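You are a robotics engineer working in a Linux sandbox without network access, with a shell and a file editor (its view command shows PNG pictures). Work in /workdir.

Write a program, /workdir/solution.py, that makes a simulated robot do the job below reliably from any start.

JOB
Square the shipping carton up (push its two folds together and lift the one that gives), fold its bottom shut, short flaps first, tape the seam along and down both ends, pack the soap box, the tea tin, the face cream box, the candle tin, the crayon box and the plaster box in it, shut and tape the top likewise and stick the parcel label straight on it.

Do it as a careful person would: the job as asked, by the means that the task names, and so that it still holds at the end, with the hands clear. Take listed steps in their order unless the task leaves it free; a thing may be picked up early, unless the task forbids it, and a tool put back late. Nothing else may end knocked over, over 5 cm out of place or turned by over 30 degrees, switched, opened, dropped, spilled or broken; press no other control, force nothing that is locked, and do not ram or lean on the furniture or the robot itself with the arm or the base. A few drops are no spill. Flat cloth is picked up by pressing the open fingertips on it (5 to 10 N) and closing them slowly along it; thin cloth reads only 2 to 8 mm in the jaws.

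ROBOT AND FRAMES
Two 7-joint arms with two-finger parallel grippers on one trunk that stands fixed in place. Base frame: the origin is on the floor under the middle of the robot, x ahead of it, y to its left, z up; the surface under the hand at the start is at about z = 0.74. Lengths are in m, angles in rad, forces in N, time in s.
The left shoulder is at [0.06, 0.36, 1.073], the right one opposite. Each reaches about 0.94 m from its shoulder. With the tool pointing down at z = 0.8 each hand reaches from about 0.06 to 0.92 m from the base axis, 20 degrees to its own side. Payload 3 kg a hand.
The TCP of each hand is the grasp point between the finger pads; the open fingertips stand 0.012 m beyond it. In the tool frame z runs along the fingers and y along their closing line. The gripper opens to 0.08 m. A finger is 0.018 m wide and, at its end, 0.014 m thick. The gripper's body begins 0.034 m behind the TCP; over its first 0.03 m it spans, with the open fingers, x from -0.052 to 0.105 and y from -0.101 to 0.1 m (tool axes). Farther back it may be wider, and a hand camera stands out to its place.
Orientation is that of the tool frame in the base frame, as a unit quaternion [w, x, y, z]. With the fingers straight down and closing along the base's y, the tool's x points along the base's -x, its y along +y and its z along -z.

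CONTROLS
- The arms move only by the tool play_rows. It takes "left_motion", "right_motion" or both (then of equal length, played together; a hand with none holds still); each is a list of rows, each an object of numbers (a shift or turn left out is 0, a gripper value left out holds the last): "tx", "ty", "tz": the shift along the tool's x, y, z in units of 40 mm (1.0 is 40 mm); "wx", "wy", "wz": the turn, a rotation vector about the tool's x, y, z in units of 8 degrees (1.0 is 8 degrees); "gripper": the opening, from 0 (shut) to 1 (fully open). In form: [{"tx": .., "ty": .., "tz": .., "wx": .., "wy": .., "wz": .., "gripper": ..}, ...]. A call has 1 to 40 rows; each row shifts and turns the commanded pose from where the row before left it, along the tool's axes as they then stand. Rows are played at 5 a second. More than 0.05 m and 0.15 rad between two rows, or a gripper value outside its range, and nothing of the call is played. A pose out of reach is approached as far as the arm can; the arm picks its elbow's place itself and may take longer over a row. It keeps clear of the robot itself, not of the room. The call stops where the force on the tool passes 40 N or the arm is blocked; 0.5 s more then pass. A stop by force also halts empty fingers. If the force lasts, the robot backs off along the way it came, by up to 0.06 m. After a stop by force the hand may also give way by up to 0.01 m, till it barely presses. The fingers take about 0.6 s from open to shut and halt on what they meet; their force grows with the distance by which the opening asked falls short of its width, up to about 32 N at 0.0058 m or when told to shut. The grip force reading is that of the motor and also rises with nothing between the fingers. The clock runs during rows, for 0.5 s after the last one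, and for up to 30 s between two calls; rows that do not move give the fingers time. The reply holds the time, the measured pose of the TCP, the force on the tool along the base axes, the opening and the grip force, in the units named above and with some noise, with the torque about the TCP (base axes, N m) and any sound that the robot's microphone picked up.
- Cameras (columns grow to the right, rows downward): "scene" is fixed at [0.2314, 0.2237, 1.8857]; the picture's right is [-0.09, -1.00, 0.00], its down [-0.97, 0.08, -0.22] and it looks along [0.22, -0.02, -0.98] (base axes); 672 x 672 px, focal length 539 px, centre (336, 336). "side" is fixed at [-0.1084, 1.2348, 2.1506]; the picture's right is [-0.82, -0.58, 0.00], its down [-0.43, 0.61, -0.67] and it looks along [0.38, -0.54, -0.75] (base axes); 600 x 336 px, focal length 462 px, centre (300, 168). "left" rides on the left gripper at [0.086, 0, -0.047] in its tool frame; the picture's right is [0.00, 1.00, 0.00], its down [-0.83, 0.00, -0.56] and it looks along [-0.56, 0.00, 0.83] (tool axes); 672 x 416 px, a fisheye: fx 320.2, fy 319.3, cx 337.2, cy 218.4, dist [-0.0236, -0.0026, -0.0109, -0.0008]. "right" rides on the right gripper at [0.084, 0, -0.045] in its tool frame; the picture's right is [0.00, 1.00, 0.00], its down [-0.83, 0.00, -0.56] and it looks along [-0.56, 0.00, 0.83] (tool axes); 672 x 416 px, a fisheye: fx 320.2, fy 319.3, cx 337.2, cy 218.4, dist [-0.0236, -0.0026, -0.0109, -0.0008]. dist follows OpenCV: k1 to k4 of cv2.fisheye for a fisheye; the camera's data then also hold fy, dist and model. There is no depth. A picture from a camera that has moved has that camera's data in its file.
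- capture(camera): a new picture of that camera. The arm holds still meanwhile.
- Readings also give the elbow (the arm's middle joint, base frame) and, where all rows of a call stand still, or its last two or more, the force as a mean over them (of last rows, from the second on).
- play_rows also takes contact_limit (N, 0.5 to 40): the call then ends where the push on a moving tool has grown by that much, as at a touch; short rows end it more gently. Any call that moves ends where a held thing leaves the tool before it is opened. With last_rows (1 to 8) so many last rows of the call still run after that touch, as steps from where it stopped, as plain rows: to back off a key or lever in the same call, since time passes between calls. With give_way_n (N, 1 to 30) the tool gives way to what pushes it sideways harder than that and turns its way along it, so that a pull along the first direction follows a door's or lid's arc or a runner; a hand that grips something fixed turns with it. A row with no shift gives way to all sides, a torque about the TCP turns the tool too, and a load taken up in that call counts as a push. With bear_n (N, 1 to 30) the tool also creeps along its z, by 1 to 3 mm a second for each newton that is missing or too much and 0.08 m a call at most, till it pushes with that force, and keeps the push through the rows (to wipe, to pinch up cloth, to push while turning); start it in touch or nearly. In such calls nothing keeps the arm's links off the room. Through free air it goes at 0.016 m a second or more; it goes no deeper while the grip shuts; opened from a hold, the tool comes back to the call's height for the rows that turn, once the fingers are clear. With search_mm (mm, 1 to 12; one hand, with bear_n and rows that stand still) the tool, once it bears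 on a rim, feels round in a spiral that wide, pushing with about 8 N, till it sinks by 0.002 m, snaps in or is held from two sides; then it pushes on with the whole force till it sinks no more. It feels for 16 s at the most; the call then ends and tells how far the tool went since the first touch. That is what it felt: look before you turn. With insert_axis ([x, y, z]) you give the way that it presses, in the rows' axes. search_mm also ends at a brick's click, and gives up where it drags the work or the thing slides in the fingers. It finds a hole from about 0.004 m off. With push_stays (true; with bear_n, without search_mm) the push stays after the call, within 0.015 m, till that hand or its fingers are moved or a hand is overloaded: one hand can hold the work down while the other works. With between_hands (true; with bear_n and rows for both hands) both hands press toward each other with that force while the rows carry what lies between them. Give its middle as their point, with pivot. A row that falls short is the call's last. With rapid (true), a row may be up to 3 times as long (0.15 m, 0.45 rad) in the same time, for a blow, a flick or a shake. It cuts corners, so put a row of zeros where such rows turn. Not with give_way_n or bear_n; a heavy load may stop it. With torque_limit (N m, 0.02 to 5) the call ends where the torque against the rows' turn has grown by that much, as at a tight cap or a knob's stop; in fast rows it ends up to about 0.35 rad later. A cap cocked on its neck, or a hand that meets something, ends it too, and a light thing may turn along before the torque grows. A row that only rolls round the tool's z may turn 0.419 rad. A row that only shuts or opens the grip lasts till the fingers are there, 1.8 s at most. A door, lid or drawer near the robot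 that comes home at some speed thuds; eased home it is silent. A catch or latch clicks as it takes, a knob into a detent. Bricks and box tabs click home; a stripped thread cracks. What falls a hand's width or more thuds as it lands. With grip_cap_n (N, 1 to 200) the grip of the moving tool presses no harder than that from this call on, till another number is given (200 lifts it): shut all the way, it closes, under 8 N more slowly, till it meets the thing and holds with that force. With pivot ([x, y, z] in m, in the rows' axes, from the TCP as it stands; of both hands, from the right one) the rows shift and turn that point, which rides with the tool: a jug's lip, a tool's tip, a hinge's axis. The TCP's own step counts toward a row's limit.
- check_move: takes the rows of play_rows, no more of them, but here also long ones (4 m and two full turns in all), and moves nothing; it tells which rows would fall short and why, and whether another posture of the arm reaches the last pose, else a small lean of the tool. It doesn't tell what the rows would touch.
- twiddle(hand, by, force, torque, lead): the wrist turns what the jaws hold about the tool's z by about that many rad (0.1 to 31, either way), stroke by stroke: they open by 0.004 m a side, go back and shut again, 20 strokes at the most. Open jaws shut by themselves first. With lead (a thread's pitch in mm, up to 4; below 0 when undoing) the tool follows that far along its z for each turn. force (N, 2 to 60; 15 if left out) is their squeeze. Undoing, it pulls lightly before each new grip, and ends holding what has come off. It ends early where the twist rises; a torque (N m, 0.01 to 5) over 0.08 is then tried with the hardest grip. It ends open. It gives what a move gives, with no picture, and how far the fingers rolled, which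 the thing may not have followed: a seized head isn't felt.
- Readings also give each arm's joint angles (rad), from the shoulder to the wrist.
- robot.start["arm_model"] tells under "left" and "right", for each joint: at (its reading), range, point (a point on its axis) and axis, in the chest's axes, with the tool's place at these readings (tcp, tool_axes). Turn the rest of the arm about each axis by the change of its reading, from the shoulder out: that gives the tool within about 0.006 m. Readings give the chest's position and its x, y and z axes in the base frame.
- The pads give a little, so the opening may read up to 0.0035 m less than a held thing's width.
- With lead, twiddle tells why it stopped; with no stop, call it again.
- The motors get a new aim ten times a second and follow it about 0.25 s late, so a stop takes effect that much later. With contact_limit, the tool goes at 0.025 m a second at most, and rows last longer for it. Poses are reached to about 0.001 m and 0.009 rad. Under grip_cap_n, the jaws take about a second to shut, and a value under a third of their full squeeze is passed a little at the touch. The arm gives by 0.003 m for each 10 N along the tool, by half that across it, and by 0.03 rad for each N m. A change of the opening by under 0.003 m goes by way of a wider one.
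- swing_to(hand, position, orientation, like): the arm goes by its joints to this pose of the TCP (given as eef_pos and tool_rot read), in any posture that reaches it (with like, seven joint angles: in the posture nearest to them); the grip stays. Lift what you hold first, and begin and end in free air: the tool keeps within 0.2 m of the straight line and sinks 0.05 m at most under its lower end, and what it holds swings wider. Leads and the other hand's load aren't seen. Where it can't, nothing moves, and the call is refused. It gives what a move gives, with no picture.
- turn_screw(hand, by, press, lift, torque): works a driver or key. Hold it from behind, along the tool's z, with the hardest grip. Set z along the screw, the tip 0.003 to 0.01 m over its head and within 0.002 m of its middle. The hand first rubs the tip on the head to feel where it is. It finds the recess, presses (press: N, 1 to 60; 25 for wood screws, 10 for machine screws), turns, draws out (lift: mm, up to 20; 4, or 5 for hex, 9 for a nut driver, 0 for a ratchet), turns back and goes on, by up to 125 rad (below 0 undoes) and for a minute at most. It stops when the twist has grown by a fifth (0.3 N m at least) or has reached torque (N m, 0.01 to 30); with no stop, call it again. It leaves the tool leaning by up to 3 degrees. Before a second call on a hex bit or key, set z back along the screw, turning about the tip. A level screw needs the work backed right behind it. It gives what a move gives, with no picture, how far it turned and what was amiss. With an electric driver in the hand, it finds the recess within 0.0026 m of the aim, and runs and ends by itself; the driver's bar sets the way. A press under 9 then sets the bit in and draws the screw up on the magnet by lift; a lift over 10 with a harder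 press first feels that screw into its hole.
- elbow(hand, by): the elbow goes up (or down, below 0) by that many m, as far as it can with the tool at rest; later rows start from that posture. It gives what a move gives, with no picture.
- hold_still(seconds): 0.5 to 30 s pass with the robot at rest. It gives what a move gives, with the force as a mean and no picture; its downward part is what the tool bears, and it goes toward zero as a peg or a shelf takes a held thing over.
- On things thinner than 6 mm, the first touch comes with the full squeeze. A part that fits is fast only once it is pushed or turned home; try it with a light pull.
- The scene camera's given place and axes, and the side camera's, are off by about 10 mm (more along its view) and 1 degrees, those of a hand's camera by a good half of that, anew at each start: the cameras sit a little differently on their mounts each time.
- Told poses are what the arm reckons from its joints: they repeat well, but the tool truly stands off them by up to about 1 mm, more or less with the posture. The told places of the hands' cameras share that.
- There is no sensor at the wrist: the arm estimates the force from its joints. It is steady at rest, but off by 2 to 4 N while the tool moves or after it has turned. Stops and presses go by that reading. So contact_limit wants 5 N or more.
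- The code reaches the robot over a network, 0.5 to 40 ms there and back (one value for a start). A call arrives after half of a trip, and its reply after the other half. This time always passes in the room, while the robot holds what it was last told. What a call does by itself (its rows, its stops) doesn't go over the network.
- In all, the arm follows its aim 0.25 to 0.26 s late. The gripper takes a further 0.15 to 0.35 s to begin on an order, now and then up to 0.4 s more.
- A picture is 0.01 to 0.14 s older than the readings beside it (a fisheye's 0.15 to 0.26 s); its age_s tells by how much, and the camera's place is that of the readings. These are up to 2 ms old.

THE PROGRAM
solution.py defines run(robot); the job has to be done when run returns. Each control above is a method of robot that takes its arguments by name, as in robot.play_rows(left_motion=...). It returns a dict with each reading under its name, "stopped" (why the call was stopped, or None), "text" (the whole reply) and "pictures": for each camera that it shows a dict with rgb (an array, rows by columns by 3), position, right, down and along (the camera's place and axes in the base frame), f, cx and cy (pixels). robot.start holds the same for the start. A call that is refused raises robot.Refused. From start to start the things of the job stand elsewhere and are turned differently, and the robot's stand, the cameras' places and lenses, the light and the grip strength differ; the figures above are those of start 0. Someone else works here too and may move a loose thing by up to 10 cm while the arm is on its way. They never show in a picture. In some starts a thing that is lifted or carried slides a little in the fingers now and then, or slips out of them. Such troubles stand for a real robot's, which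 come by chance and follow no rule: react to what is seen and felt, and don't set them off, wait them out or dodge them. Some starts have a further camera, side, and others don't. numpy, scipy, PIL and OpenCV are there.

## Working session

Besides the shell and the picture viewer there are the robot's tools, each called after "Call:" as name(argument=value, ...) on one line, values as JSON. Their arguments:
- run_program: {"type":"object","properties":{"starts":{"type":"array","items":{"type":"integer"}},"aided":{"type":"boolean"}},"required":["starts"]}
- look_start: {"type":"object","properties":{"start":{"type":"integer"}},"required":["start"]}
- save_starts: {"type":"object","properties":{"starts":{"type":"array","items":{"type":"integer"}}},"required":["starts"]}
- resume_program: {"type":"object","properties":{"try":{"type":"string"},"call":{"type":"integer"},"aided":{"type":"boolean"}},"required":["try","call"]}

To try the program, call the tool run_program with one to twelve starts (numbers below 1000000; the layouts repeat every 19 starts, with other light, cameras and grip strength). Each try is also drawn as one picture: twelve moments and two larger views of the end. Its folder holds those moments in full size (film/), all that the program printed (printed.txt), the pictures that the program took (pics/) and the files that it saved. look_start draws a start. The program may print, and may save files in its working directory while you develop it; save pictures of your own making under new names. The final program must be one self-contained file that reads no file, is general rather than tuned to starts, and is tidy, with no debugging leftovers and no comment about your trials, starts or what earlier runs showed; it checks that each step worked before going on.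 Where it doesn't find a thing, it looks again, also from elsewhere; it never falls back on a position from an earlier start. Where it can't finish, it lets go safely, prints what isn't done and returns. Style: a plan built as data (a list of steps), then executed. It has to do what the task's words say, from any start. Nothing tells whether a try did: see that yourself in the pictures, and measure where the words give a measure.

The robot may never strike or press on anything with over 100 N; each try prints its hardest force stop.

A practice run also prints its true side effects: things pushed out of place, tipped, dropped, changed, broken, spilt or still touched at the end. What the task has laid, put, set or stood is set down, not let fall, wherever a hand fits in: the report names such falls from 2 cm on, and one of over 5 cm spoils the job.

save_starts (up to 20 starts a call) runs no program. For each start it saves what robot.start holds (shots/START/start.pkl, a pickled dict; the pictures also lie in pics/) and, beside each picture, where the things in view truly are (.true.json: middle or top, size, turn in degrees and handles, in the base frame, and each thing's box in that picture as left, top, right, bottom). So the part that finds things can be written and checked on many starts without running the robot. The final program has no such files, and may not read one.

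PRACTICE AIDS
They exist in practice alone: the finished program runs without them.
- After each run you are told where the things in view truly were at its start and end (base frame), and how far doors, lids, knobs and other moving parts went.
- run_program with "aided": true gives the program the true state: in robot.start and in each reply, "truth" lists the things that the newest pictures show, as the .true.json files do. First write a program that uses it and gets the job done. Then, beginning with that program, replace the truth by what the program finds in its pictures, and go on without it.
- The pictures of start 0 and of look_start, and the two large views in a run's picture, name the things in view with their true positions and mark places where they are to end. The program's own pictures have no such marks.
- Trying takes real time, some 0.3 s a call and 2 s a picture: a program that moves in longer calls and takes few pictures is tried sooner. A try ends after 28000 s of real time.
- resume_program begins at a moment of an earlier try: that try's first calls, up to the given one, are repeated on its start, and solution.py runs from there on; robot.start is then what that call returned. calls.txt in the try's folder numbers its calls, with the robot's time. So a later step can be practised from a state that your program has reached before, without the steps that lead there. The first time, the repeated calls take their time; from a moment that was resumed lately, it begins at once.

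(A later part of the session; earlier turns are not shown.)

```bash
cd /workdir; cat src/h_job.py | sed -n 1,560p
```

```text
# ---------------------------------------------------------------------------- the job

# Where the left and right hand look over the table from: x, y, z, yaw, pitch, roll.
ROUND = (((0.42, 0.45, 1.12, 0, 0, 0), (0.42, -0.12, 1.12, 0, 0, 0)),
         ((0.50, 0.50, 1.08, 0, 40, 0), (0.52, 0.05, 1.08, 0, 32, 0)),
         ((0.50, 0.62, 1.08, -20, 15, -30), (0.50, -0.10, 1.10, -45, 10, -25)),
         ((0.50, 0.32, 1.10, 45, 10, 25), (0.52, -0.28, 1.06, 0, 40, 0)),
         ((0.52, 0.20, 1.10, -30, 25, 0), (0.45, -0.20, 1.10, 30, 15, 15)))
SQUEEZE = 0.0085
LIGHT_HOLD = 0.0195  # an opening at which the tape gun can swing in the fingers
WAIST = shift(z=-0.04) @ turn(Z, -90)  # midway between hands on the carton's long walls


def hands_at(*poses):
    return np.concatenate([placed(tool, hand_balls()) for tool in poses])


def shifts(*distances):
    return [distance * vec(cos(angle), sin(angle), 0) for distance in distances for angle in range(0, 360, 15)]


def border_balls(corners):
    return np.pad(outline(corners, 0.025)[:, 0], ((0, 0), (0, 1)))


# The right hand and wrist beyond the upright carton's far end, in the frame of the carton's foot.
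TAPING_HAND = np.concatenate([placed(lifted(tool, UPRIGHT_RIM - TABLE), np.r_[hand_balls(), [(0, 0, -0.21, 0.075)]])
                              for tool in (*TAPE_APPROACH, *TAPE_CLIMB)])


class Job:
    """The steps of the job, and what is known of the things."""

    def __init__(self, robot):
        self.rig = Rig(robot)
        self.eyes = Eyes(self.rig)
        self.table = self.tray = self.leaflet = self.gun = self.label = self.flat = self.carton = None
        self.gun_home = self.carton_home = self.pinch = None
        self.gun_lost, self.rescues = False, 0
        self.gun_slip = pose()  # how far the gun has slid along its handle, in the tool's frame
        self.items = {}  # those that are still to be packed, by name
        self.jumbled = False  # whether something in the carton may lie out of its place
        self.otherwise = []  # other ways in which the carton may stand
        self.put_down = {}  # for each hand that holds something, how to put that down
        self.tries, self.flaws = Counter(), []

    # ------------------------------------------------------------------------ looking

    def look_round(self, aside):
        views = []
        for stations in ROUND:
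            self.rig.reach(*(pose(vec(x, y, z) + aside) @ turn(X, roll) @ turn(Z, yaw) @ turn(Y, pitch) @ DOWN
                             for x, y, z, yaw, pitch, roll in stations))
            views += self.eyes.take()
        return views

    def survey(self):
        """Looks over the table, and again from elsewhere while something is missing."""
        views = []
        for aside in ((0, 0, 0), (0.03, 0.07, -0.03), (-0.04, -0.04, 0.05)):
            views += self.look_round(aside)
            missing = self.take_stock(self.eyes.calibrate(views))
            if not missing:
                return
        raise Trouble("not found: " + ", ".join(missing))

    def take_stock(self, views):
        """Finds everything in these views; returns the names of what is not there."""
        top = TopView(views, TABLE + 0.005)
        self.table, self.leaflet = find_table(top), find_leaflet(top)
        area = table_area(self.table)
        self.flat, self.gun, self.label = (find(views, **area) for find in (find_flat, find_gun, find_label))
        self.items = {item.name: find_item([item], views, **area) for item in ITEMS}
        things = {"leaflet": self.leaflet, "carton": self.flat, "tape gun": self.gun, "label": self.label, **self.items}
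        missing = [name for name, place in things.items() if place is None]
        if not missing:
            self.tray = find_tray(views, [item.place for item in self.items.values()])
            self.rig.room = {**furniture(self.table), "tray": tray_boxes(self.tray), "gun": gun_boxes(self.gun),
                             "leaflet": leaflet_boxes(self.leaflet), "feeder": feeder_boxes(self.label),
                             "items": [item.box() for item in self.items.values()]}
        return missing

    def locate(self, name, find, near, *hands):
        """Finds a thing from where these hands are or, failing that, from elsewhere."""
        found = find(self.eyes.snap(*hands))
        for bearing, slope in ((45, 60), (75, 50), (30, 40)):
            if found is None:
                for hand in hands:
                    with suppress(Trouble):
                        bearings = -own_side(hand) * (bearing - vec(0, 45, 90))
                        self.rig.reach(**{hand: self.vantage(hand, near[:3, 3], bearings, [slope], [0.42])})
                found = find(self.eyes.snap(*hands))
        if found is None:
            raise Trouble(f"the {name} is not to be seen")
        return found

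    def vantage(self, hand, target, bearings, slopes, distances):
        """A pose to look at the target from that suits the arm; earlier choices are preferred."""
        ways = [[look_pose(target, *choice)] for choice in itertools.product(bearings, slopes, distances)]
        gaps = [clearance(hands_at(*way), self.rig.boxes()) for way in ways]
        return self.rig.easiest(hand, ways, [10 * max(0.02 - gap, 0) + k / 500 for k, gap in enumerate(gaps)])

    def expect(self, carton, *otherwise):
        self.carton, self.otherwise, self.rig.room["carton"] = carton, otherwise, carton.boxes()

    def watch(self, hand, distance=0.36):
        middle = apply(self.carton.frame, (0, 0, -0.03))
        bearing = np.interp(middle[0], (0.40, 0.52), (-88, -60)) if hand == "left" else 60
        return look_pose(middle, bearing, 45, distance)

    def locate_carton(self, *hands):
        guesses = [self.carton, *self.otherwise]
        self.expect(self.locate("carton", lambda views: find_carton(views, *guesses), self.carton.frame, *hands))
        return self.carton

    def see_carton(self):
        self.rig.reach(*map(self.watch, HANDS))
        return self.locate_carton(*HANDS)

    def see_flaps_again(self):
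        """Looks at the carton, whose flaps may have sprung back."""
        sprung = self.carton._replace(upper=np.minimum(self.carton.upper, (70, 70, 50, 50)), taped=False)
        self.expect(self.carton, sprung, *self.otherwise[-4:])
        return self.see_carton()

    # ------------------------------------------------------------------------ after a trouble

    def lift_clear(self, *hands):
        rig = self.rig
        rig.retreat(**{hand: lifted(rig.aim[hand], np.clip(TABLE + 0.33 - rig.aim[hand][2, 3], 0, 0.2))
                       for hand in hands}, speed=0.08)

    def let_go(self, *hands):
        """Puts down what these hands hold, opens them and lifts them clear."""
        rig = self.rig
        for hand in hands:
            if hand in self.put_down:
                self.put_down[hand]()
                self.release(hand, rig.opening(hand) + 0.014)
            elif rig.opening(hand) < 0.06:
                rig.jaws(hand, rig.opening(hand) + 0.01)
        self.lift_clear(*hands)

    def release(self, hand, opening):
        self.rig.jaws(hand, opening)
        self.rig.load[hand] = NO_BALLS
        del self.put_down[hand]

    def recover(self, keeps):
        """Frees the hands, but for one that keeps its hold, and sees that gun and carton are in their places."""
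        if self.gun_lost:
            keeps = None
        self.let_go(*(hand for hand in HANDS if hand != keeps))
        if self.carton and not keeps:
            self.see_flaps_again()
            if self.gun_lost and self.rescues < 4:
                self.rescues += 1
                self.rescue_gun()
                self.see_flaps_again()
            if self.astray():
                self.bring()

    def astray(self, distance=0.03, angle=7):
        if self.carton_home is None:
            return False
        return np.greater(apart(self.carton.frame, self.carton_home), (distance, angle)).any()

    # ------------------------------------------------------------------------ choosing places

    def free_spot(self, balls, near, yaws, inset, extra=lambda spot: 0):
        """A frame on the table, close to the given one, at which the balls are clear of everything."""
        edge, others = self.table[0, 3], self.rig.boxes(but=("table", "carton", "shelf", "stand"))
        places = np.array(list(itertools.product(max(edge + inset, 0.45) + np.arange(0, 0.13, 0.01),
                                                 near[1, 3] + np.arange(-0.2, 0.201, 0.01), [TABLE], [0])))
        spots = []
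        for yaw in yaws:
            gaps = clearance(placed(turn(Z, yaw), balls) + places[:, None], others)
            costs = (norm(places[:, :2] - near[:2, 3], axis=1) + abs(wrap(yaw - yaw_of(near))) / 400
                     + 15 * np.maximum(0.008 - gaps, 0) + 2 * np.maximum(0.025 - gaps, 0))
            spots += [(costs[k], level(*places[k, :3], yaw))
                      for k in np.argsort(costs)[[0, 1, 2, 4, 7, 11, 17, 25, 35]]]
        return min(spots, key=lambda spot: spot[0] + extra(spot[1]))[1]

    def work_spot(self):
        """Where the right arm can run the tape gun over the carton from end to end."""
        left, right = (self.rig.arms[hand].shoulder[:2] for hand in HANDS)
        others = self.rig.boxes(but=("table", "carton", "stand"))
        walls = border_balls(oblong(-0.125, -0.09, 0.125, 0.09, 0.015))

        def cost(spot):
            return (abs(norm(spot[:2, 3] - right) - 0.625) + abs(spot[1, 3] - 0.05) / 3
                    + np.interp(norm(spot[:2, 3] - left), (0.33, 0.38, 0.42, 0.6, 0.8), (0.8, 0.04, 0, 0, 0.2))
                    + 2 * max(self.table[0, 3] + 0.115 - spot[0, 3], 0)
                    + 10 * max(0.01 - clearance(placed(spot, TAPING_HAND), self.rig.room["leaflet"]), 0)
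                    + 10 * max(0.045 - clearance(placed(spot, walls), others), 0))

        return min((level(*right, TABLE, bearing) @ shift(distance) @ turn(Z, yaw) for bearing in range(28, 62)
                    for distance, yaw in ((0.595, -44), (0.61, -44), (0.625, -45), (0.64, -46))), key=cost)

    def nudge_leaflet(self):
        """Pushes the leaflet back a little by its foot, if it stands where the taping hand has to go."""
        rig, middle = self.rig, shift(0.095)
        home = self.leaflet @ middle
        for _ in range(2):
            hand = placed(self.work_spot(), TAPING_HAND)
            lack, spare = -clearance(hand, rig.room["leaflet"]), 0.041 - apart(self.leaflet @ middle, home)[0]
            if min(lack, spare) < 0.005:
                return
            aside = np.clip(2 * placed(inv(self.leaflet), hand)[:, 1].mean(), -0.185, 0.185)
            most = spare * (1 + (aside / 0.23) ** 2)  # pushed near an end, it turns, and its middle moves less
            before, pushed = (self.leaflet @ fingertip((0.018 + x, aside, 0.05), turn(Y, -32) @ DOWN, -FINGER_WIDTH / 2)
                              for x in (-0.025, min(lack + 0.025, most)))
            rig.reach(left=[before, pushed], jaws={"left": 0})
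            rig.go(left=pushed, contact_limit=12)
            rig.go(left=[before, lifted(before, 0.1)])
            self.survey()

    # ------------------------------------------------------------------------ setting the carton up

    def see_flat(self):
        middle, yaws = self.flat @ shift(WIDTH / 2), [yaw_of(self.flat)]
        self.flat = self.locate("flat carton", lambda views: find_flat(views, yaws, **around(middle, 0.36)),
                                middle, *HANDS)
        return self.flat

    def left_span(self, middle):
        """How far the left arm is unfolded when it takes hold of the opened carton, which lies on its side."""
        return self.rig.arms["left"].span(lifted(middle, 0.04) @ squeeze_pose(-1, LENGTH / 2 + 0.04, 30))

    def widest_angle(self, flat):
        """To what angle, up to the creases' limit, the right arm can push the short walls over."""
        return np.interp(self.rig.arms["right"].span(flat @ raise_pose(135)), (0.79, 0.83), (135, 115))

    def lay_out(self):
        """Slides the flat carton to where both hands have room at its folds."""
        rig = self.rig
        if self.carton and self.carton.skew < 85:
            return
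        self.carton, rig.room["carton"] = None, []
        border = border_balls(oblong(-0.122, -0.138, 0.292, 0.138, 0.01))
        needed = np.concatenate([border, hands_at(stop_pose(-0.01), raise_pose(2, 0, -0.01))])
        middle = shift(WIDTH / 2)

        def cost(spot):
            way = [placed(between(self.flat @ middle, spot, share) @ inv(middle), border) for share in sweep(0, 1, 0.1)]
            gaps = clearance(np.array(way), rig.boxes(but=("table", "carton", "stand")))
            overhang = self.table[0, 3] - apply(spot, (-0.205, -0.07, 0))[0]
            return (15 * max(min(gaps[0], 0.012) - gaps.min(), overhang, 0) + (yaw_of(spot) + 90) ** 2 / 4000
                    + 6 * max(0.325 - self.left_span(spot @ shift(-0.1, 0, WIDTH / 2)), 0)
                    - self.widest_angle(spot @ inv(middle)) / 50)

        spot = self.free_spot(placed(inv(middle), needed), self.flat @ middle, range(-110, -64, 5), 0.12, cost)
        slant = np.clip((-90 - yaw_of(self.flat)) / 3, -22, 22)

        def hands(*stations):
            return {hand: [lifted(drag_pose(hand, between(self.flat @ middle, spot, share) @ inv(middle), slant), z)
                           for share, z in stations] for hand in HANDS}

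        rig.reach(**hands((0, 0.2)), jaws=dict.fromkeys(HANDS, 0.004))
        self.see_flat()
        slide = [(share, -0.004) for share in sweep(0, 1, 1 / (1 + apart(self.flat, spot)[1] // 10))]
        rig.reach(**hands((0, 0.012), *slide))
        rig.go(**hands(slide[0]), speed=0.025)
        rig.go(**hands(*slide), speed=0.05)
        rig.rise(*HANDS)
        self.flat = spot @ inv(middle)
        rig.reach(self.flat @ shift(0.03, 0, 0.22) @ stop_pose(0),
                  self.flat @ shift(-0.02, -0.05, 0.22) @ raise_pose(2, 0), jaws={"left": 0.03, "right": OPEN})
        if apart(self.see_flat() @ middle, spot)[0] > 0.02:
            raise Trouble("the flat carton has not followed the hands")

    def square(self):
        """Pushes the folds together, lifts the right one, and bends the creases past square."""
        rig, flat, angle, unopened = self.rig, self.flat, 12, self.carton is None

        def arc(start, end):
            return [flat @ raise_pose(a) for a in sweep(start, end, 5)]

        if unopened:
            right = flat @ raise_pose(2, 0.0005, -0.01)
        elif abs(self.carton.skew) > 12:
            angle = 90 - self.carton.skew
            flat = self.carton.frame @ inv(Carton.lying(shift(drift(angle)), angle).frame)
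            flat[2, 3], angle = TABLE, max(angle - 4, 4)  # the inner finger presses it down to a known angle
            right = flat @ raise_pose(angle, press=-0.012)
        else:
            return
        rig.room["carton"], left, last = [], flat @ stop_pose(-0.01), self.widest_angle(flat)
< truncated lines 291-294 >
            if rig.go(lifted(np.array([left, flat @ stop_pose(0.008)]), lift),
                      [right, flat @ raise_pose(2, 0.0005) if unopened else right], speed=0.01, contact_limit=JOLT):
                break
        self.expect(Carton.lying(flat @ shift(0.045), 88), *(Carton.lying(flat, a) for a in (68, 48, 28, 12, 2)))
        # The squeeze is eased where the carton begins to slide over the table.
        stops = [flat @ stop_pose(np.interp(a, (35, 55), (0.008, 0))) for a in sweep(angle, 90, 5)]
        try:
            if unopened:
                rig.go(right=[flat @ raise_pose(a, 0.0005) for a in (5, 8, 12, 16, 20, 25, 30, 35, 40)], speed=0.04)
                rig.wait(1)
                rig.go(right=[flat @ raise_pose(*at) for at in ((30, 0.001, -0.002), (20, 0.003, -0.008),
                                                                (12, 0.007, -0.012))], speed=0.08)
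            rig.go(lifted(np.array(stops), lift), arc(angle, 90), speed=0.08)
        except Trouble:
            rig.retreat(right=pose(flat[:3, :3] @ (0.06, 0, 0.06)) @ rig.aim["right"], speed=0.05)
            raise
        rig.retreat(left=[flat @ shift(-x, 0, z) @ stop_pose(0) for x, z in ((0.02, 0.02), (0.05, 0.1))])
        rig.reach(left=flat @ shift(-0.07, 0.07, 0.21) @ stop_pose(0))
        rig.go(right=arc(95, last - 7), speed=0.08)
        rig.go(right=arc(last - 4, last), contact_limit=15)
        rig.wait(4)
        rig.go(right=arc(last - 5, 85) + [flat @ shift(0.02, 0, 0.05) @ raise_pose(85, 0)], speed=0.12)
        if abs(self.see_carton().skew) > 12:
            raise Trouble("the carton is not square")

    def tumble(self, start, end, half, first, last, rename=lambda carton: carton):
        """Both hands squeeze the carton, lift it, and roll it by swinging from the first angle to the last.

        start and end are level frames midway between the hands, with x toward the right hand.
        """
        rig, before = self.rig, self.carton
        after = rename(before._replace(frame=end @ turn(X, last - first) @ inv(start) @ before.frame))
        high = [lifted(frame, 0.005 if first == last else TABLE + 0.21 - frame[2, 3]) for frame in (start, end)]
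        carry = [(between(*high, share), -SQUEEZE, first + (last - first) * share) for share in sweep(0, 1, 1 / 12)]

        def hands(*stations):
            return {hand: [frame @ squeeze_pose(side, half + gap, angle) for frame, gap, angle in stations]
                    for hand, side in zip(HANDS, (-1, 1))}

        def squeeze():
            return (rig.force("right") - rig.force("left")) @ start[:3, 0] / 2

        def set_down(frame, angle, *by_way_of):
            rig.go(**hands(*by_way_of, (lifted(frame, 0.02), -SQUEEZE, angle)), speed=0.2)
            rig.go(**hands((frame, -SQUEEZE, angle), (frame, 0.006, angle)), speed=0.04)
            rig.go(**hands((lifted(frame, 0.01), 0.025, angle), (lifted(frame, 0.07), 0.06, angle)))

        def carry_on():
            done = np.argmin([norm(rig.aim["left"] - tool) for tool in hands(*carry)["left"]])
            set_down(*((end, last, *carry[done:]) if done else (start, first)))

        rig.reach(**hands((lifted(start, 0.04), 0.04, first), (start, 0, first), *carry, (end, 0.02, last)),
                  jaws=dict.fromkeys(HANDS, 0.03))
        rig.go(**hands((start, 0.012, first)), speed=0.15)
        idle = squeeze()
        rig.go(**hands((start, -SQUEEZE, first)), speed=0.03)
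        if squeeze() - idle < 6:
            raise Trouble("the carton is not between the hands")
        self.expect(after, before)
        self.put_down["left"] = carry_on
        set_down(end, last, *carry)
        del self.put_down["left"]
        if apart(self.see_carton().frame, after.frame)[1] > 45:
            raise Trouble("the carton has not turned over")

    def tumbling_spot(self, half, *grips):
        """Room to turn the carton, and for the hands at these heights and angles."""
        hands = [shift(z=z) @ squeeze_pose(side, half + 0.02, angle) for z, angle in grips for side in (-1, 1)]
        return self.free_spot(np.concatenate([hands_at(*hands), beads((0, 0, 0.01), (0, 0, 0.27), 0.15)]),
                              level(*self.work_spot()[:3, 3], -90), range(-105, -69, 5), 0.11)

    def upturn(self):
        """Stands the carton on its top flaps."""
        half, height = LENGTH / 2 + CARD, LONG.length + HEIGHT / 2 + 0.001
        spot = self.tumbling_spot(half, (height, -60))

        def middle():
            return level(*apply(self.carton.frame, (0, 0, -HEIGHT / 2)), yaw_of(self.carton.frame))

        if self.carton.frame[2, 2] > 0.5:
            return
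        if self.left_span(middle()) < 0.295:
            self.tumble(middle(), lifted(spot, middle()[2, 3] - TABLE), half, -5, -5)
        # Named the other way round, it will be turned clockwise, so that its dragging flaps keep it square.
        self.tumble(middle(), lifted(spot, height), half, 30, -60,
                    lambda carton: carton._replace(frame=carton.frame @ turn(Z, 180)))

    def draw_carton(self, goal):
        """Draws the carton over the table by its right flap."""
        rig, frame, angle = self.rig, self.carton.frame, self.carton.upper[2]
        pinch = pose(flap_point(LONG, -1, angle, 0.07)) @ turn(X, -angle * (angle < -15))
        shares = sweep(0, 1, 8 / max(apart(frame, goal)[1], 8))
        path = rig.easiest("right", [[between(frame, goal, share) @ pinch @ axes(-Z, way * X) for share in shares]
                                     for way in (-1, 1)])
        rig.reach(right=[path[0] @ shift(z=-0.04), *path], jaws={"right": 0.04})
        rig.go(right=path[0], speed=0.12)
        rig.jaws("right", 0)
        self.expect(self.carton._replace(frame=goal), self.carton)
        rig.go(right=[lifted(tool, 0.004) for tool in path], speed=0.1)
        rig.jaws("right", 0.04)
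        rig.go(right=rig.aim["right"] @ shift(z=-0.06))

    def bring(self):
        """Takes the carton to the work spot: by a flap or, once the flaps are folded, between both hands."""
        goal = self.carton_home = lifted(self.work_spot(), self.carton.frame[2, 3] - TABLE)
        for _ in range(4):
            if not self.astray(0.012, 3):
                return
            if self.carton.upper[2] > 30:
                self.tumble(self.carton.frame @ WAIST, goal @ WAIST, WIDTH / 2 + CARD, -15, -15)
            else:
                self.draw_carton(goal)
                self.see_carton()
        if self.astray():
            raise Trouble("the carton does not follow to the work spot")

    def turn_upright(self):
        """Two quarter turns, end over end."""
        half, on_end, upright = WIDTH / 2 + CARD, LENGTH / 2 + CARD + 0.001, 0.075
        self.carton_home = None
        spot = self.tumbling_spot(half, (on_end + 0.015, -62), (upright, 28))
        if self.carton.taped and self.carton.frame[2, 2] > 0.5:
            self.tumble(self.carton.frame @ WAIST, lifted(spot, on_end), half, -60, 30)
        if self.carton.taped:
            frame = self.carton.frame
            self.tumble(level(*apply(frame, (0.015, 0, -upright)), yaw_of(frame @ turn(Z, -90))),
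                        lifted(spot, upright + CARD), half, -62, 28,
                        lambda carton: Carton(carton.frame @ shift(z=-HEIGHT) @ turn(Y, 180), 0, lower=(90,) * 4))

    # ------------------------------------------------------------------------ flaps

    def bend(self, flaps, angle, sway=0.0):
        """Creases a pair of flaps to this angle, from which they spring about half way back.

        Swaying to and fro on the table lets a carton that is out of square give way to them.
        """
        rig, carton, inward, paths = self.rig, self.carton, angle >= 0, {}
        far_hand = "right" if flaps is SHORT and apply(carton.frame, 0.2 * X)[1] < 0.03 else "left"
        upper = list(carton.upper)
        for hand in HANDS:
            side = 1 if hand == far_hand else -1
            k = flaps.first + (side > 0)
            arc = [carton.frame @ bend_pose(hand, flaps, side, a, inward)
                   for a in np.linspace(upper[k], angle, 31 if sway else abs(angle) // 12 + 4)]
            beside = pose(carton.frame[:3, :3] @ flaps.out * side * (0.016 if inward else -0.012)) @ arc[0]
            back = [arc[round(share * (len(arc) - 1))] for share in (0.85, 0.7, 0.5)]
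            arc = [pose(carton.frame[:3, 1] * sway * sin(60 * n) * (n > 6)) @ tool for n, tool in enumerate(arc)]
            paths[hand] = [lifted(beside, 0.045), beside, *arc], [*back, lifted(back[-1], 0.08)]
            upper[k] = (upper[k] + angle) / 2
        rig.reach(**{hand: there for hand, (there, _) in paths.items()}, jaws=dict.fromkeys(HANDS, OPEN))
        rig.go(**{hand: there[1:] for hand, (there, _) in paths.items()}, speed=0.12)
        rig.wait(1)
        rig.go(**{hand: back for hand, (_, back) in paths.items()}, speed=0.15)
        self.expect(carton._replace(upper=upper))
        return self.see_carton().upper[flaps.first:flaps.first + 2]

    def spread(self, flaps):
        if max(self.bend(flaps, -92)) > -30:
            raise Trouble("a flap is still in the way")

    def gather(self, flaps, angle):
        if min(self.bend(flaps, angle)) < angle - 40:
            raise Trouble("a flap still stands out")

    def fold_short(self, angle):
        if min(self.bend(SHORT, angle, 0.011 if abs(self.carton.skew) > 1.5 else 0)) < 45:
            raise Trouble("a short flap is still open")

    def fold_long(self):
        """Pins the short flaps and folds the long ones over them; the left hand stays on these."""
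        rig, frame = self.rig, self.carton.frame
        right, left = self.carton.upper[2:]
        push = [frame @ push_pose(angle) for angle in sweep(right, max(right, 45), 8)]
        ready = push[0] @ shift(z=-0.018)
        flatten = [frame @ push_pose(angle) for angle in (52, 60, 70, 80, 94) if angle > right]
        work = [ready @ shift(z=-0.03), *push, flatten[0]]
        if max(right, left) < 35:
            over, near, pin, *away = (frame @ shift(0, y, z) @ pin_pose()
                                      for y, z in ((-0.01, 0.11), (-0.01, 0.03), (0, 0), (0.01, 0.03), (0.03, 0.12)))
            rig.reach([over, pin], work, jaws={"left": OPEN, "right": 0})
            rig.go([near, pin], ready, speed=0.1)
            rig.go(right=push, speed=0.08)
            rig.retreat(left=away)
        else:
            rig.reach(right=work, jaws={"right": 0})
            rig.go(right=push, speed=0.04)
        rig.go(right=flatten, speed=0.08)
        self.expect(self.carton._replace(upper=(90, 90, 90, left)))
        hold = [frame @ hold_pose(angle) for angle in sweep(min(left, 70), 90, 10)]
        beside = hold[0] @ shift(0, 0.015)
        rig.reach(left=[lifted(beside, 0.05), *hold], jaws={"left": 0.06})
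        rig.go(left=[beside, *hold[:-1]], speed=0.1)
        rig.bear("left", hold[-1], 16)
        rig.go(right=frame @ shift(0.01, -0.05, 0.07) @ push_pose(92))
        self.expect(self.carton._replace(upper=(90,) * 4))

    def see_seam(self):
        frame = self.carton.frame
        self.rig.reach(right=look_pose(apply(frame, (0.03, 0, -0.02)), yaw_of(frame) + 85, 42, 0.36))
        if min(self.locate_carton("right").upper) < 90:
            raise Trouble("a long flap is still open")
        if self.astray():
            raise Trouble("the carton has slid out of the tape gun's reach")

    # ------------------------------------------------------------------------ taping

    def slide_gun(self, goal):
        """Slides the gun on the table with the fingertips, so that the hand's body stays high."""
        rig = self.rig
        start, end = (lifted(gun @ GUN_GRIP, 0.035) for gun in (self.gun, goal))
        rig.reach(right=[lifted(start, 0.035), start, end], jaws={"right": 0.045})
        rig.go(right=start, speed=0.08)
        rig.jaws("right", 0)
        rig.go(right=end, speed=0.05)
        rig.jaws("right", 0.045)
        self.gun, rig.room["gun"] = goal, gun_boxes(goal)

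    def see_gun(self):
        """Looks at the gun, which should lie flat and near its place."""
        self.rig.reach(right=self.gun @ shift(0.03, 0, 0.17) @ GUN_GRIP, jaws={"right": 0.045})
        gun = find_gun(self.eyes.snap("right"), **table_area(self.table))
        if self.gun_home is None:
            self.gun_home = self.gun if gun is None else gun
        self.gun_lost = gun is None or np.greater(apart(gun, self.gun_home), (0.07, 30)).any()
        if self.gun_lost:
            raise Trouble("the tape gun does not lie in its place")
        self.gun, self.rig.room["gun"], self.rescues = gun, gun_boxes(gun), 0

    def seek_gun(self):
        """Looks over the table, up to the tray, for the gun that may have fallen, and then from close by."""
        rig, area = self.rig, table_area(self.table)
        area["high"][1] = self.tray[1, 3] - 0.12
        solids = rig.boxes(but=("gun", "items", "rack", "shelf", "stand"))
        views = self.eyes.corrected(self.look_round(vec(0, 0, 0.03)))
        gun = find_fallen_gun(Space(views, solids), **area)
        middle = apply(self.gun if gun is None else gun, (0.06, 0, 0))
        for bearings in ((0, 20, -20), (70, 50, 90), (-70, -50, -90)):
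            with suppress(Trouble):
                rig.reach(right=self.vantage("right", middle, bearings, (60, 72), (0.32, 0.38)))
            views += self.eyes.snap("right")
        gun = find_fallen_gun(Space(views, solids), **area)
        if gun is None:
            raise Trouble("the tape gun is not to be seen")
        rig.room["gun"] = gun_boxes(gun)
        return gun

    def cramp(self, tools, opening):
        """0 if a hand at these poses has room beside everything but the gun."""
        balls = np.concatenate([placed(tool, hand_balls(opening)) for tool in tools])
        return 10 * max(0.008 - clearance(balls, self.rig.boxes(but=("gun",))), 0)

    def drag_gun(self, gun):
        """Draws the gun into the open by pressing on its top, which also tips over one that stands on edge."""
        rig, up = self.rig, gun[:3, 2] * math.copysign(1, gun[2, 2])
        flat, others = level(*gun[:2, 3], GUN_HEIGHT, yaw_of(gun)), rig.boxes(but=("gun", "table", "stand"))
        top = apply(gun, (0.125, 0.012, 0)) + min(0.029 / (up[2] + 1e-6), 0.066) * Z

        def cost(by):
            way = [placed(pose(by * share) @ gun, GUN_SHAPE) for share in sweep(0, 1, 0.2)]
            gaps = clearance(np.array(way), others)
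            return (10 * max(min(gaps[0], 0.02) - gaps.min(), 0) + 5 * max(0.03 - gaps[-1], 0)
                    + 10 * max(self.table[0, 3] + 0.1 - top[0] - by[0], 0) - 1.5 * (unit(by) @ up) ** 2
                    + min(self.cramp(rescue(pose(by) @ flat, flat, 0, spin)[0][:2], 0.047) for spin in (0, 180))
                    + apart(pose(by) @ gun, self.gun_home)[0])

        by = min(shifts(0.06, 0.1, 0.15), key=cost)
```

```bash
cd /workdir; sed -n 288,297p src/h_job.py; echo ......; sed -n 560,1056p src/h_job.py
```

```text
        else:
            return
        rig.room["carton"], left, last = [], flat @ stop_pose(-0.01), self.widest_angle(flat)
        rig.reach([lifted(left, 0.03 if unopened else 0.17), left], [lifted(right, 0.03), right, *arc(angle, last)],
                  jaws={"left": 0.03, "right": OPEN})
        rig.go(lifted(left, 0.012), lifted(right, 0.006), speed=0.08)
        for lift in (0.0005, 0.0012, 0.0019):  # higher, if the fingertips catch on the table
            if rig.go(lifted(np.array([left, flat @ stop_pose(0.008)]), lift),
                      [right, flat @ raise_pose(2, 0.0005) if unopened else right], speed=0.01, contact_limit=JOLT):
                break
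......
        by = min(shifts(0.06, 0.1, 0.15), key=cost)
        tools = [fingertip(top, turn(np.cross(Z, unit(by)), lean) @ turn(Z, yaw) @ DOWN)
                 for lean in (0, 15, 30) for yaw in range(0, 360, 30)]
        paths = [[lifted(tool, 0.04), tool, pose(by) @ tool] for tool in tools]
        over, tool, _ = rig.easiest("right", paths, [self.cramp(path, 0) + k / 1000 for k, path in enumerate(paths)])
        if self.cramp([tool], 0) > 0.15:
            raise Trouble("the hand does not get at the fallen tape gun")
        rig.reach(right=[over, tool], jaws={"right": 0})
        rig.go(right=lifted(tool, -0.03), contact_limit=6)
        for _ in range(3):
            rig.bear("right", rig.aim["right"], 10)
            rig.retreat(right=pose(by / 3) @ rig.aim["right"], speed=0.05)
        rig.rise("right")

    def rescue_gun(self):
        """Finds the fallen gun, frees it till the hand can take it, and lays it in its place again."""
        rig = self.rig

        def cost(way):
            return (rig.effort("right", way[0]) + self.cramp(way[0], 0.047) + rig.effort("right", way[1]) / 2
                    + min(rig.effort("right", way[0] + way[1]), 0.03))

        for drags in range(5):
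            gun = self.seek_gun()
            rig.reach(left=self.watch("left", 0.42))
            usual = [lifted(gun @ GUN_GRIP, z) for z in (0.11, 0)]
            if gun[2, 2] > cos(1) and rig.effort("right", usual) + self.grip_cramp(gun) < 0.07:
                self.lift_gun(gun)
                break
            way = min((rescue(gun, self.gun, lean, spin) for lean in (0, 20, -20, 40) for spin in (0, 180)), key=cost)
            if cost(way) < 0.11 + 0.04 * drags:
                self.dangle_gun(*way)
                break
            self.drag_gun(gun)
            self.see_flaps_again()
        else:
            raise Trouble("the fallen tape gun does not come free")
        self.let_go("right")
        self.see_gun()

    def dangle_gun(self, take, lay, load):
        """Lifts the gun by its end, so that it can be laid over on the right face."""
        rig = self.rig

        def lay_over():
            if rig.jaws("right", 0) > 0.01:
                rig.reach(right=lay)
                rig.jaws("right", LIGHT_HOLD)
                rig.go(right=lay[:-1], speed=0.1)
                rig.go(right=lay[-1], contact_limit=10)
            rig.room["gun"] = gun_boxes(self.gun)

        rig.reach(right=take + lay if rig.effort("right", take + lay) < 0.08 else take, jaws={"right": 0.047})
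        rig.go(right=take[1], contact_limit=10)
        if apart(rig.tool("right"), take[1])[0] > 0.008 or not 0.017 < rig.jaws("right", 0) < 0.028:
            raise Trouble("the hand does not get round the fallen tape gun")
        rig.jaws("right", LIGHT_HOLD)
        rig.room["gun"], rig.load["right"], self.put_down["right"] = [], load, lay_over
        rig.retreat(right=take[2], speed=0.12)

    def grip_cramp(self, gun):
        """0 if the hand has room for its usual grip on a gun that lies so."""
        gap = clearance(placed(gun @ GUN_GRIP, hand_balls(0.045)), self.rig.boxes(but=("table", "gun")))
        return 10 * max(0.008 - gap, 0)

    def take_gun(self):
        self.see_gun()
        back = min(sweep(0, 0.04, 0.01), key=lambda by: self.grip_cramp(self.gun @ shift(-by)) + by)
        if back:
            self.slide_gun(self.gun @ shift(-back))
        self.lift_gun(self.gun)

    def lift_gun(self, gun):
        rig, grip = self.rig, gun @ GUN_GRIP
        rig.reach(right=[lifted(grip, 0.05), grip], jaws={"right": 0.045})
        rig.go(right=grip, contact_limit=10)
        if apart(rig.tool("right"), grip)[0] > 0.005:
            raise Trouble("the hand does not get round the tape gun")
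        if rig.jaws("right", 0) > 0.026:
            rig.rise("right", by=0.002, jaws={"right": 0.04})
            rig.jaws("right", 0)
        if not 0.017 < rig.opening("right") < 0.026:
            raise Trouble("the tape gun is not in the hand")
        rig.room["gun"], rig.load["right"] = [], GUN_SAGGING
        self.put_down["right"], self.gun_slip = self.lower_gun, pose()
        rig.rise("right", by=0.11)

    def lower_gun(self):
        """Lays the gun where it was taken from, by feel, since it may have slid in the fingers."""
        rig, grip = self.rig, self.gun @ GUN_GRIP @ self.gun_slip
        if rig.opening("right") > 0.01:
            rig.load["right"] = GUN_SAGGING
            rig.reach(right=[lifted(grip, 0.11), grip])
            rig.go(right=lifted(grip, 0.001), contact_limit=16)
        rig.room["gun"] = gun_boxes(self.gun)

    def unhook_gun(self, handle, twist):
        """Lifts the gun while it pries the jaws or twists the hand; True if it did.

        The roller of a gun that has slid out of the fingers a little catches behind the carton's edge.
        """
        rig, rises = self.rig, 0
        while rises < 5 and (rig.opening("right") > handle + 0.0007
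                             or apart(rig.tool("right"), rig.aim["right"])[1] > twist):
            rig.rise("right", by=0.005, speed=0.02)
            rises += 1
        return rises > 0

    def start_tape(self):
        """Straightens the gun in the fingers, presses the tape's end on the far wall and rolls up over the edge."""
        rig, frame = self.rig, self.carton.frame
        rig.reach(right=frame @ TAPE_TRACK)
        rig.anchor("right")
        rig.go(right=frame @ GUN_STRAIGHTEN[1:3], spin=20)
        rig.go(right=frame @ GUN_STRAIGHTEN[3], speed=0.03)
        rig.go(right=[*frame @ GUN_STRAIGHTEN[4:], *frame @ TAPE_APPROACH], speed=0.18)
        rig.heard.clear()
        handle = rig.opening("right")
        rig.go(right=frame @ TAPE_CLIMB, speed=0.04, spin=25)
        self.unhook_gun(handle, 0.9)
        if "rip" not in rig.heard:
            rig.rise("right", by=0.04)
            raise Trouble("the tape has not stuck to the carton")

    def run_tape(self):
        """Runs the gun along the seam and down the near end, and cuts the tape there.

        The tape ties the gun to the carton, so a stop on the way does not end the run.
        """
        rig, frame = self.rig, self.carton.frame
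        brace, rig.load["right"] = frame @ brace_pose(), GUN_STRAIGHT

        def roll(track, **options):
            with suppress(Trouble):
                rig.go(right=frame @ track @ self.gun_slip, **options)

        with suppress(Trouble):
            handle = rig.opening("right")
            for _ in range(3):
                rig.bear("right", lifted(rig.aim["right"], -0.004), 8)
                self.gun_slip = shift(rig.tool("right")[2, 3] - (frame @ TAPE_TOUCH)[2, 3])
                roll(TAPE_ONSET, speed=0.04)
                if not self.unhook_gun(handle, 2):
                    break
        roll(TAPE_FAR_HALF, speed=0.07)
        with suppress(Trouble):
            rig.rise("left", by=0.03, speed=0.1)
            rig.reach(left=[lifted(brace, 0.03), brace], jaws={"left": OPEN})
            rig.bear("left", brace, 20)
        roll(TAPE_NEAR_HALF, speed=0.15)
        rig.heard.clear()
        roll(TAPE_DESCENT, speed=0.04, spin=18)
        for cut in (TAPE_CUT, *TAPE_CUT_HARDER):
            roll(cut, speed=0.06, spin=18)
            if "snap" in rig.heard:
                break
        roll(TAPE_LEAVE, speed=0.15)
        with suppress(Trouble):
            rig.go(left=frame @ shift(0, 0.06, 0.08) @ brace_pose())
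        self.expect(self.carton._replace(taped=True))

    def return_gun(self):
        rig = self.rig
        if self.gun_lost:
            self.flaws.append("put the tape gun back")
            return
        if "right" in self.put_down:
            self.lower_gun()
            self.release("right", 0.045)
        rig.rise("right", by=0.07)
        self.see_gun()
        if np.greater(apart(self.gun, self.gun_home), (0.02, 10)).any():
            self.slide_gun(self.gun_home)
            rig.rise("right", by=0.04)
        self.gun_home = None

    def check_tape(self, part):
        """Looks at the seam and both its ends.  A gap is given a second strip."""
        rig, frame = self.rig, self.see_flaps_again().frame
        if not self.carton.taped:
            raise Trouble("the flaps have come open")
        near, far = apply(frame, [(x, 0, -0.01) for x in (-0.1, 0.12)])
        beyond = self.vantage("left", far, yaw_of(frame) + vec(-150, -135, -120), (50, 58), (0.2, 0.24))
        rig.reach(beyond, look_pose(near, yaw_of(frame) + 45, 45, 0.26))
        gaps = untaped(self.eyes.snap(), self.carton)
        self.tries[part] += 1
        if gaps and self.tries[part] < 2:
            raise Trouble("no tape is seen on the " + " and ".join(gaps))
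        self.flaws += [f"tape the {part}'s {gap}" for gap in gaps]

    # ------------------------------------------------------------------------ packing

    def grips(self, item):
        """The ways to take an item so that it will stand level in the carton."""
        height, off = (item.size[2] - 0.008, -0.008) if item.side > 0 else (max(item.size[2] - 0.009, 0.015), 0.008)
        facing = pose(rotation=item_pose(item, 0, 0)[:3, :3])
        away = np.cross(unit((item.place[:3, 3] - self.rig.arms["left"].shoulder) * (1, 1, 0)), Z)
        for lean, angle in itertools.product((0, 6, 12), item.turns()):
            grip = item.place @ turn(Z, 90 + angle) @ shift(0, off * (item.size[0] > 0.04), height) @ facing
            yield lean, pose(grip[:3, 3], turn(away, lean)[:3, :3] @ grip[:3, :3])

    def finger_room(self, item, others):
        """For each way to take the item, how far the hand keeps from the other things."""
        hand = hand_balls(item.size[1] + 0.014)
        swept = [[placed(lifted(grip, z), hand) for z in sweep(0, 0.09, 0.02)] for _, grip in self.grips(item)]
        return clearance(np.array(swept), others).min(-1)

    def neighbours(self, item):
        """Notes where the item is; returns the solids round it."""
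        self.items[item.name] = item
        self.rig.room["items"] = [each.box() for each in self.items.values() if each is not item]
        return self.rig.boxes(but=("tray", "table"))

    def best_grip(self, item):
        """The grip on the item that suits the arm and keeps clear of its neighbours, with a pose above it."""
        (leans, grips), gaps = zip(*self.grips(item)), self.finger_room(item, self.neighbours(item))
        costs = [lean / 150 + 20 * max(0.002 - gap, 0) for lean, gap in zip(leans, gaps)]
        return self.rig.easiest("left", [[lifted(grip, 0.09), grip] for grip in grips], costs)

    def free_item(self, item):
        """Draws the item, by pressing on its top, away from things that leave the fingers no room."""
        rig, (length, width, height) = self.rig, item.size
        others, top = self.neighbours(item) + tray_rim(self.tray), apply(item.place, height * Z)
        if self.finger_room(item, others).max() > 0:
            return item
        foot = disc(0.01 * Z, width / 2) if item.shape == "tin" else oblong(-length, -width, length, width, 0.02) / 2
        foot = placed(item.place, border_balls(foot))

        def cost(by):
            gaps = clearance(np.array([placed(pose(by * share), foot) for share in sweep(0, 1, 0.1)]), others)
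            return (norm(by) + 40 * max(min(gaps[0], 0.003) - gaps.min(), 0)
                    + 20 * max(0.008 - self.finger_room(item._replace(place=pose(by) @ item.place), others).max(), 0)
                    + 20 * max(self.table[0, 3] + 0.05 - top[0] - by[0], 0))

        by = min(shifts(0.015, 0.03, 0.05), key=cost)
        tools = [fingertip(top - 0.008 * unit(by), turn(Z, yaw) @ DOWN) for yaw in range(0, 360, 30)]
        over, tool, _ = rig.easiest("left", [[lifted(tool, 0.05), tool, pose(by) @ tool] for tool in tools])
        rig.reach(left=[over, tool], jaws={"left": 0})
        rig.bear("left", tool, 6)
        rig.go(left=pose(by) @ rig.aim["left"], contact_limit=14)
        rig.rise("left")
        return self.see_item(item)

    def see_item(self, item):
        """Looks for an item from over the place where it was."""
        self.rig.reach(self.best_grip(self.items[item.name]), self.watch("right", 0.46),
                       jaws={"left": item.size[1] + 0.014})
        return find_item([item], self.eyes.snap("left"), **table_area(self.table)) or self.seek_item(item)

    def seek_item(self, item):
        """Looks all over the table for an item that may have fallen, and then from close by."""
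        rig, area = self.rig, table_area(self.table)
        views = self.eyes.corrected(self.look_round(vec(0, 0.05, 0.06)))
        found = find_item(item.restings(), views, **area)
        if found is None:
            raise Trouble(f"the {item.name} is not to be seen")
        for bearings in ((0, 20, -20, 50), (-70, -50, -90, -120)):
            rig.reach(left=self.vantage("left", found.place[:3, 3], bearings, (65, 78), (0.26, 0.32)))
            views += self.eyes.snap("left")
        return find_item(item.restings(), views[-2:], **around(found.place, 0.12)) or found

    def pick(self, item):
        """Lifts the item; returns how high over its foot it is held."""
        rig, place, (length, width, height) = self.rig, item.place, item.size
        over, grip = self.best_grip(item)

        def lower(jaws=None):
            rig.reach(left=[lifted(grip, 0.045), grip], jaws=jaws)
            rig.go(left=grip, contact_limit=8)

        lower({"left": width + 0.014})
        there = unmoved(item, self.eyes.snap("left"), rig.room["items"])
        hidden = self.tries[item.name] > 3  # if it still does not show, the fingers have to tell
        if apart(rig.tool("left"), grip)[0] > 0.004 or not (there or hidden):
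            raise Trouble(f"the {item.name} is not between the fingers")
        if abs(rig.jaws("left", 0) - width) > 0.008:
            raise Trouble(f"the {item.name} is not in the hand")
        spare = np.maximum(vec(length, 0, height) / 2 - 0.024, 0)
        rig.load["left"] = placed(inv(grip) @ lifted(place, height / 2), np.array(beads(-spare, spare, 0.03)))
        self.put_down["left"] = lambda: rig.opening("left") > 0.01 and lower()
        rig.go(left=over)
        return grip[2, 3] - place[2, 3]

    def inside(self, item, *stations):
        return [self.carton.frame @ item_pose(item, *station) for station in stations]

    def stow(self, item):
        """Takes the item and stands it in the carton, by feel; all the way by feel, once anything has fallen in."""
        rig, held = self.rig, self.pick(item)
        over = (0, max(0.19, held + 0.15))
        rig.reach(left=self.inside(item, over, (0.026, 0.04, 12), (-0.019, 0.04, -5)))
        self.locate_carton("right")
        if rig.opening("left") < 0.01:
            raise Trouble(f"the {item.name} has slipped out")
        down = self.inside(item, over, (0, held + 0.085), (0, held + 0.04), (0.026, held + 0.026, 12),
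                           (0.026, held - 0.005, 12))
        briskly = 2 if self.jumbled else 4
        rig.go(left=down[:briskly], speed=0.15)
        rig.go(left=down[briskly:], contact_limit=8)
        on_floor = rig.opening("left") > 0.01 and rig.tool("left")[2, 3] < FLOOR + held + 0.012
        self.release("left", item.size[1] + 0.012)
        self.jumbled |= not on_floor
        if on_floor and item.row:
            self.push_home(item)
        else:
            rig.rise("left", by=0.025)
        rig.go(left=self.inside(item, (0, 0.19)))

    def push_home(self, item):
        """Pushes the item on to its end of the carton, by opening the fingers behind it."""
        rig, height = self.rig, item.size[2]
        high, low = height + 0.024, min(height, max(height - 0.026, 0.03))
        rig.go(left=self.inside(item, (0.02, high, 10)), speed=0.1)
        rig.go(left=self.inside(item, (-0.019, high, -5)), speed=0.05, jaws={"left": 0})
        if rig.go(left=self.inside(item, (-0.019, low, -5), (0.008, low)), contact_limit=12):
            rig.jaws("left", OPEN)
        else:
            self.jumbled = True
        rig.go(left=self.inside(item, (0, high)), jaws={"left": 0.06})

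    def lies_inside(self, item):
        self.rig.reach(self.inside(item, (0, 0.19)), self.watch("right", 0.46))
        return share_inside(item, self.eyes.snap("left"), self.carton) > 0.2

    def pack(self, item):
        again = self.tries[item.name] > 0
        self.tries[item.name] += 1
        if again and self.lies_inside(item):
            self.jumbled = True
        else:
            item = self.free_item(self.seek_item(item)) if again else self.see_item(item)
            self.rig.reach(right=self.watch("right", 0.46))
            self.stow(item)
            if not self.lies_inside(item):
                raise Trouble(f"the {item.name} is not seen in the carton")
        del self.items[item.name]

    # ------------------------------------------------------------------------ labelling

    def label_place(self):
        return self.carton.frame @ LABEL_PLACE

    def seen_label(self, views, raised=False):
        place = self.label_place()
        return find_label(views, place[2, 3], raised, **around(place, 0.14))

    def take_label(self):
        """Peels the label off the feeder by the end that stands out."""
        rig, self.carton_home = self.rig, None
        if "right" in self.put_down:
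            return
        rig.reach(self.watch("left"), look_pose(self.label[:3, 3], -45, 64, 0.22), jaws={"right": LABEL_JAWS})
        self.label = self.locate("label", lambda views: find_label(views, **around(self.label, 0.2)),
                                 self.label, "right")
        rig.room["feeder"], self.pinch = feeder_boxes(self.label), LABEL_PINCH
        over, before, under, grip, *peeled = self.label @ LABEL_SCOOP
        rig.reach(right=[over, before, under, grip])
        rig.go(right=before)
        rig.go(right=[under, under, under, grip], speed=0.05)
        self.pinch_label()
        rig.go(right=peeled, speed=0.06)

    def pinch_label(self):
        for opening in (0.005, 0):
            self.rig.jaws("right", opening)
        self.rig.load["right"] = np.array(beads((0, 0, 0.03), (0, 0, 0.09), 0.04))
        self.put_down["right"] = lambda: self.lower_label(self.label)

    def lower_label(self, place):
        """Lowers the label till all of it lies on the place but the end that is held."""
        over, low = (lifted(place @ self.pinch, z) for z in (0.13, LABEL_RAISED))
        self.rig.reach(right=[over, low])
        self.rig.go(right=low, speed=0.08)

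    def offer_label(self):
        """Tries the label on the carton, to see how it lies in the fingers."""
        rig = self.rig
        if "right" not in self.put_down:  # it was let go, but may have stuck to a finger
            self.pinch_label()
        rig.reach(left=self.watch("left"))
        self.locate_carton("left")
        place = self.label_place()
        self.lower_label(place)
        for bearing, slope in ((-105, 58), (-120, 68), (-90, 50)):
            rig.reach(left=look_pose(place[:3, 3], yaw_of(place) + bearing, slope, 0.27))
            label = self.seen_label(self.eyes.snap("left"), raised=True)
            if label is not None:
                break
        else:
            self.release("right", LABEL_JAWS)
            raise Trouble("the label is not in the fingers")
        self.tries["label"] += 1
        if self.tries["label"] < 3 and np.greater(apart(label, place), (0.025, 3.5)).any():
            self.pinch = inv(label) @ place @ self.pinch
            raise Trouble("the label lies askew")

    def lay_label(self):
        """The left hand pins the label's far end on the carton before the right one lets go."""
        rig, place = self.rig, self.label_place()
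        if "right" in self.put_down:
            pin = place @ fingertip((0.042, 0, 0), turn(Y, 25) @ axes(-Z, X), x=FINGER_WIDTH / 2)
            rig.reach(left=[lifted(pin, 0.06), pin], jaws={"left": 0.02})
            rig.bear("left", pin, 14)
            self.release("right", 0.016)
        rig.retreat(right=[place @ shift(*by) @ self.pinch for by in ((-0.03, 0, 0.03), (-0.06, -0.06, 0.08))],
                    speed=0.06)

    def press_label(self):
        """Smooths the label from its middle outward, by opening the fingers on it."""
        rig = self.rig
        rig.reach(right=self.watch("right", 0.42))
        for y in (0, -0.025, 0.025):
            spot = self.label_place() @ fingertip((0, y, 0), axes(-Z, Y))
            rig.rise("left", by=0.02, jaws={"left": 0})
            rig.reach(left=[lifted(spot, 0.015), spot])
            rig.bear("left", spot, 8)
            rig.jaws("left", OPEN)
        rig.rise("left")

    def check_label(self):
        label = inv(self.see_carton().frame) @ self.locate("label", self.seen_label, self.label_place(), *HANDS)
        if abs(wrap(yaw_of(label), 180)) > 6 or abs(label[1, 3]) > (WIDTH - LABEL_WIDTH) / 2 + 2 * CARD:
            self.flaws.append("get the label straight on the top")


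# ---------------------------------------------------------------------------- the plan

# After a trouble the work goes on from so many steps back; the hand named in keeps holds on meanwhile.
Step = namedtuple("Step", "title action arguments back keeps", defaults=[(), 0, None])
TRIES = 6


def shutting(part, depth):
    return [Step(f"fold the {part}'s short flaps", Job.fold_short, (depth,)),
            Step(f"fold the {part}'s long flaps", Job.fold_long),
            Step(f"see that the {part} is shut", Job.see_seam, back=1),
            Step("take the tape gun", Job.take_gun, back=1, keeps="left"),
            Step(f"start the tape on the {part}'s far end", Job.start_tape, back=2, keeps="left"),
            Step(f"tape the {part}'s seam and near end", Job.run_tape),
            Step("put the tape gun back", Job.return_gun, keeps="right"),
            Step(f"check the {part}'s tape", Job.check_tape, (part,), back=6)]


PLAN = [
    Step("find the things", Job.survey),
    Step("make room for taping", Job.nudge_leaflet),
    Step("make room round the flat carton", Job.lay_out),
    Step("square the carton up", Job.square, back=1),
    Step("turn its bottom up", Job.upturn),
    Step("bring it into the tape gun's reach", Job.bring),
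    *shutting("bottom", 128),
    Step("turn the carton upright", Job.turn_upright),
    Step("bring it into the tape gun's reach", Job.bring),
    Step("spread the top's short flaps", Job.spread, (SHORT,)),
    Step("spread the top's long flaps", Job.spread, (LONG,)),
    *(Step(f"pack the {item.name}", Job.pack, (item,)) for item in ITEMS),
    Step("set the top's short flaps upright", Job.gather, (SHORT, 30)),
    Step("set the top's long flaps upright", Job.gather, (LONG, 0)),
    *shutting("top", 120),
    Step("take the label", Job.take_label, keeps="right"),
    Step("hold it straight over the carton", Job.offer_label, back=1, keeps="right"),
    Step("lay it on the carton", Job.lay_label, keeps="right"),
    Step("press the label down", Job.press_label),
    Step("check the label", Job.check_label, back=3),
]


def execute(job, plan, at=0):
    """Works through the plan; returns the steps that are left undone."""
    troubles, failed = Counter(), None
    while at < len(plan):
        step = plan[at]
        try:
            if failed:
                job.recover(failed.keeps)
                failed = None
            step.action(job, *step.arguments)
            at += 1
        except (Trouble, job.rig.robot.Refused) as trouble:
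            print(f"Trouble in the step '{step.title}': {trouble}")
            troubles[at] += 1
            if troubles[at] == TRIES:
                break
            if not failed:
                failed, at = step, at - step.back
    return plan[at:]


def run(robot):
    job = Job(robot)
    undone = [step.title for step in execute(job, PLAN)]
    if undone:
        for hand in HANDS:
            with suppress(Trouble, robot.Refused):
                job.let_go(hand)
    undone = job.flaws + undone
    print("Not done: " + "; ".join(undone) if undone else "The parcel is packed, taped and labelled.")
```

```bash
cd /workdir; cat dev/sounds.py; python3 dev/sounds.py 082 080 081 | tail -40; ls | tr '\n' ' '; ls runs 2>/dev/null | tail -12
```

```text
import re,glob,sys
for f in sorted(sum((glob.glob(f'/workdir/runs/{a}*/log.txt') for a in sys.argv[1:]),[])):
    step=''; out=[]; line=[]
    for l in open(f):
        m=re.match(r'== (\d+) (.*)',l)
        if m:
            step=m[2]
            if 'start the' in step: out=[]
        m=re.search(r'play(\d+) .*heard: ([a-z, ]*)',l)
        if m and ('start the' in step or 'seam and' in step):
            s=''.join(w.strip()[0] for w in m[2].split(',')); n=int(m[1])
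            out.append({28:f'C[{s}]',15:f'D[{s}]',8:f'X[{s}]'}.get(n,s))
        if l.startswith('TAPE'): line.append(''.join(out)); out=[]
    if out: line.append(''.join(out))
    if line: print(f[14:-8].replace('_start',':'),'  '.join(line))
081:1010 r
082:1007 C[rr]rrrrrD[r]X[s]  C[rrr]rrrrD[rsr]X[s]
082:1009 C[rr]rrrrrrD[r]X[s]  C[rsrsrr]rrrrrrD[rsr]X[s]
082:1010 C[rr]rrrrrrD[r]X[s]  C[rr]rrrrrrD[rsr]X[s]
082:1011 C[rr]rrrrrrD[r]X[s]
082:1012 C[rr]rrrrrrD[sr]X[s]  C[rr]rrrrrrrD[r]X[s]  C[rsr]srrrrrrD[srsr]X[s]  C[rsrsr]rrrrrrD[rsr]X[s]
082:1013 C[rrr]rrrrD[r]X[s]  C[rr]rrrrrrD[r]X[srs]
082:68 C[rr]rrrrrrD[r]X[s]  C[rrr]rrrrD[rsr]X[s]
NOTES.md bak build dev pics runs shots solution.py src start0 078_start1014
079_start1010
080_start1010
081_start1010
082_start1007
082_start1009
082_start1010
082_start1011
082_start1012
082_start1013
082_start1014
082_start68
```

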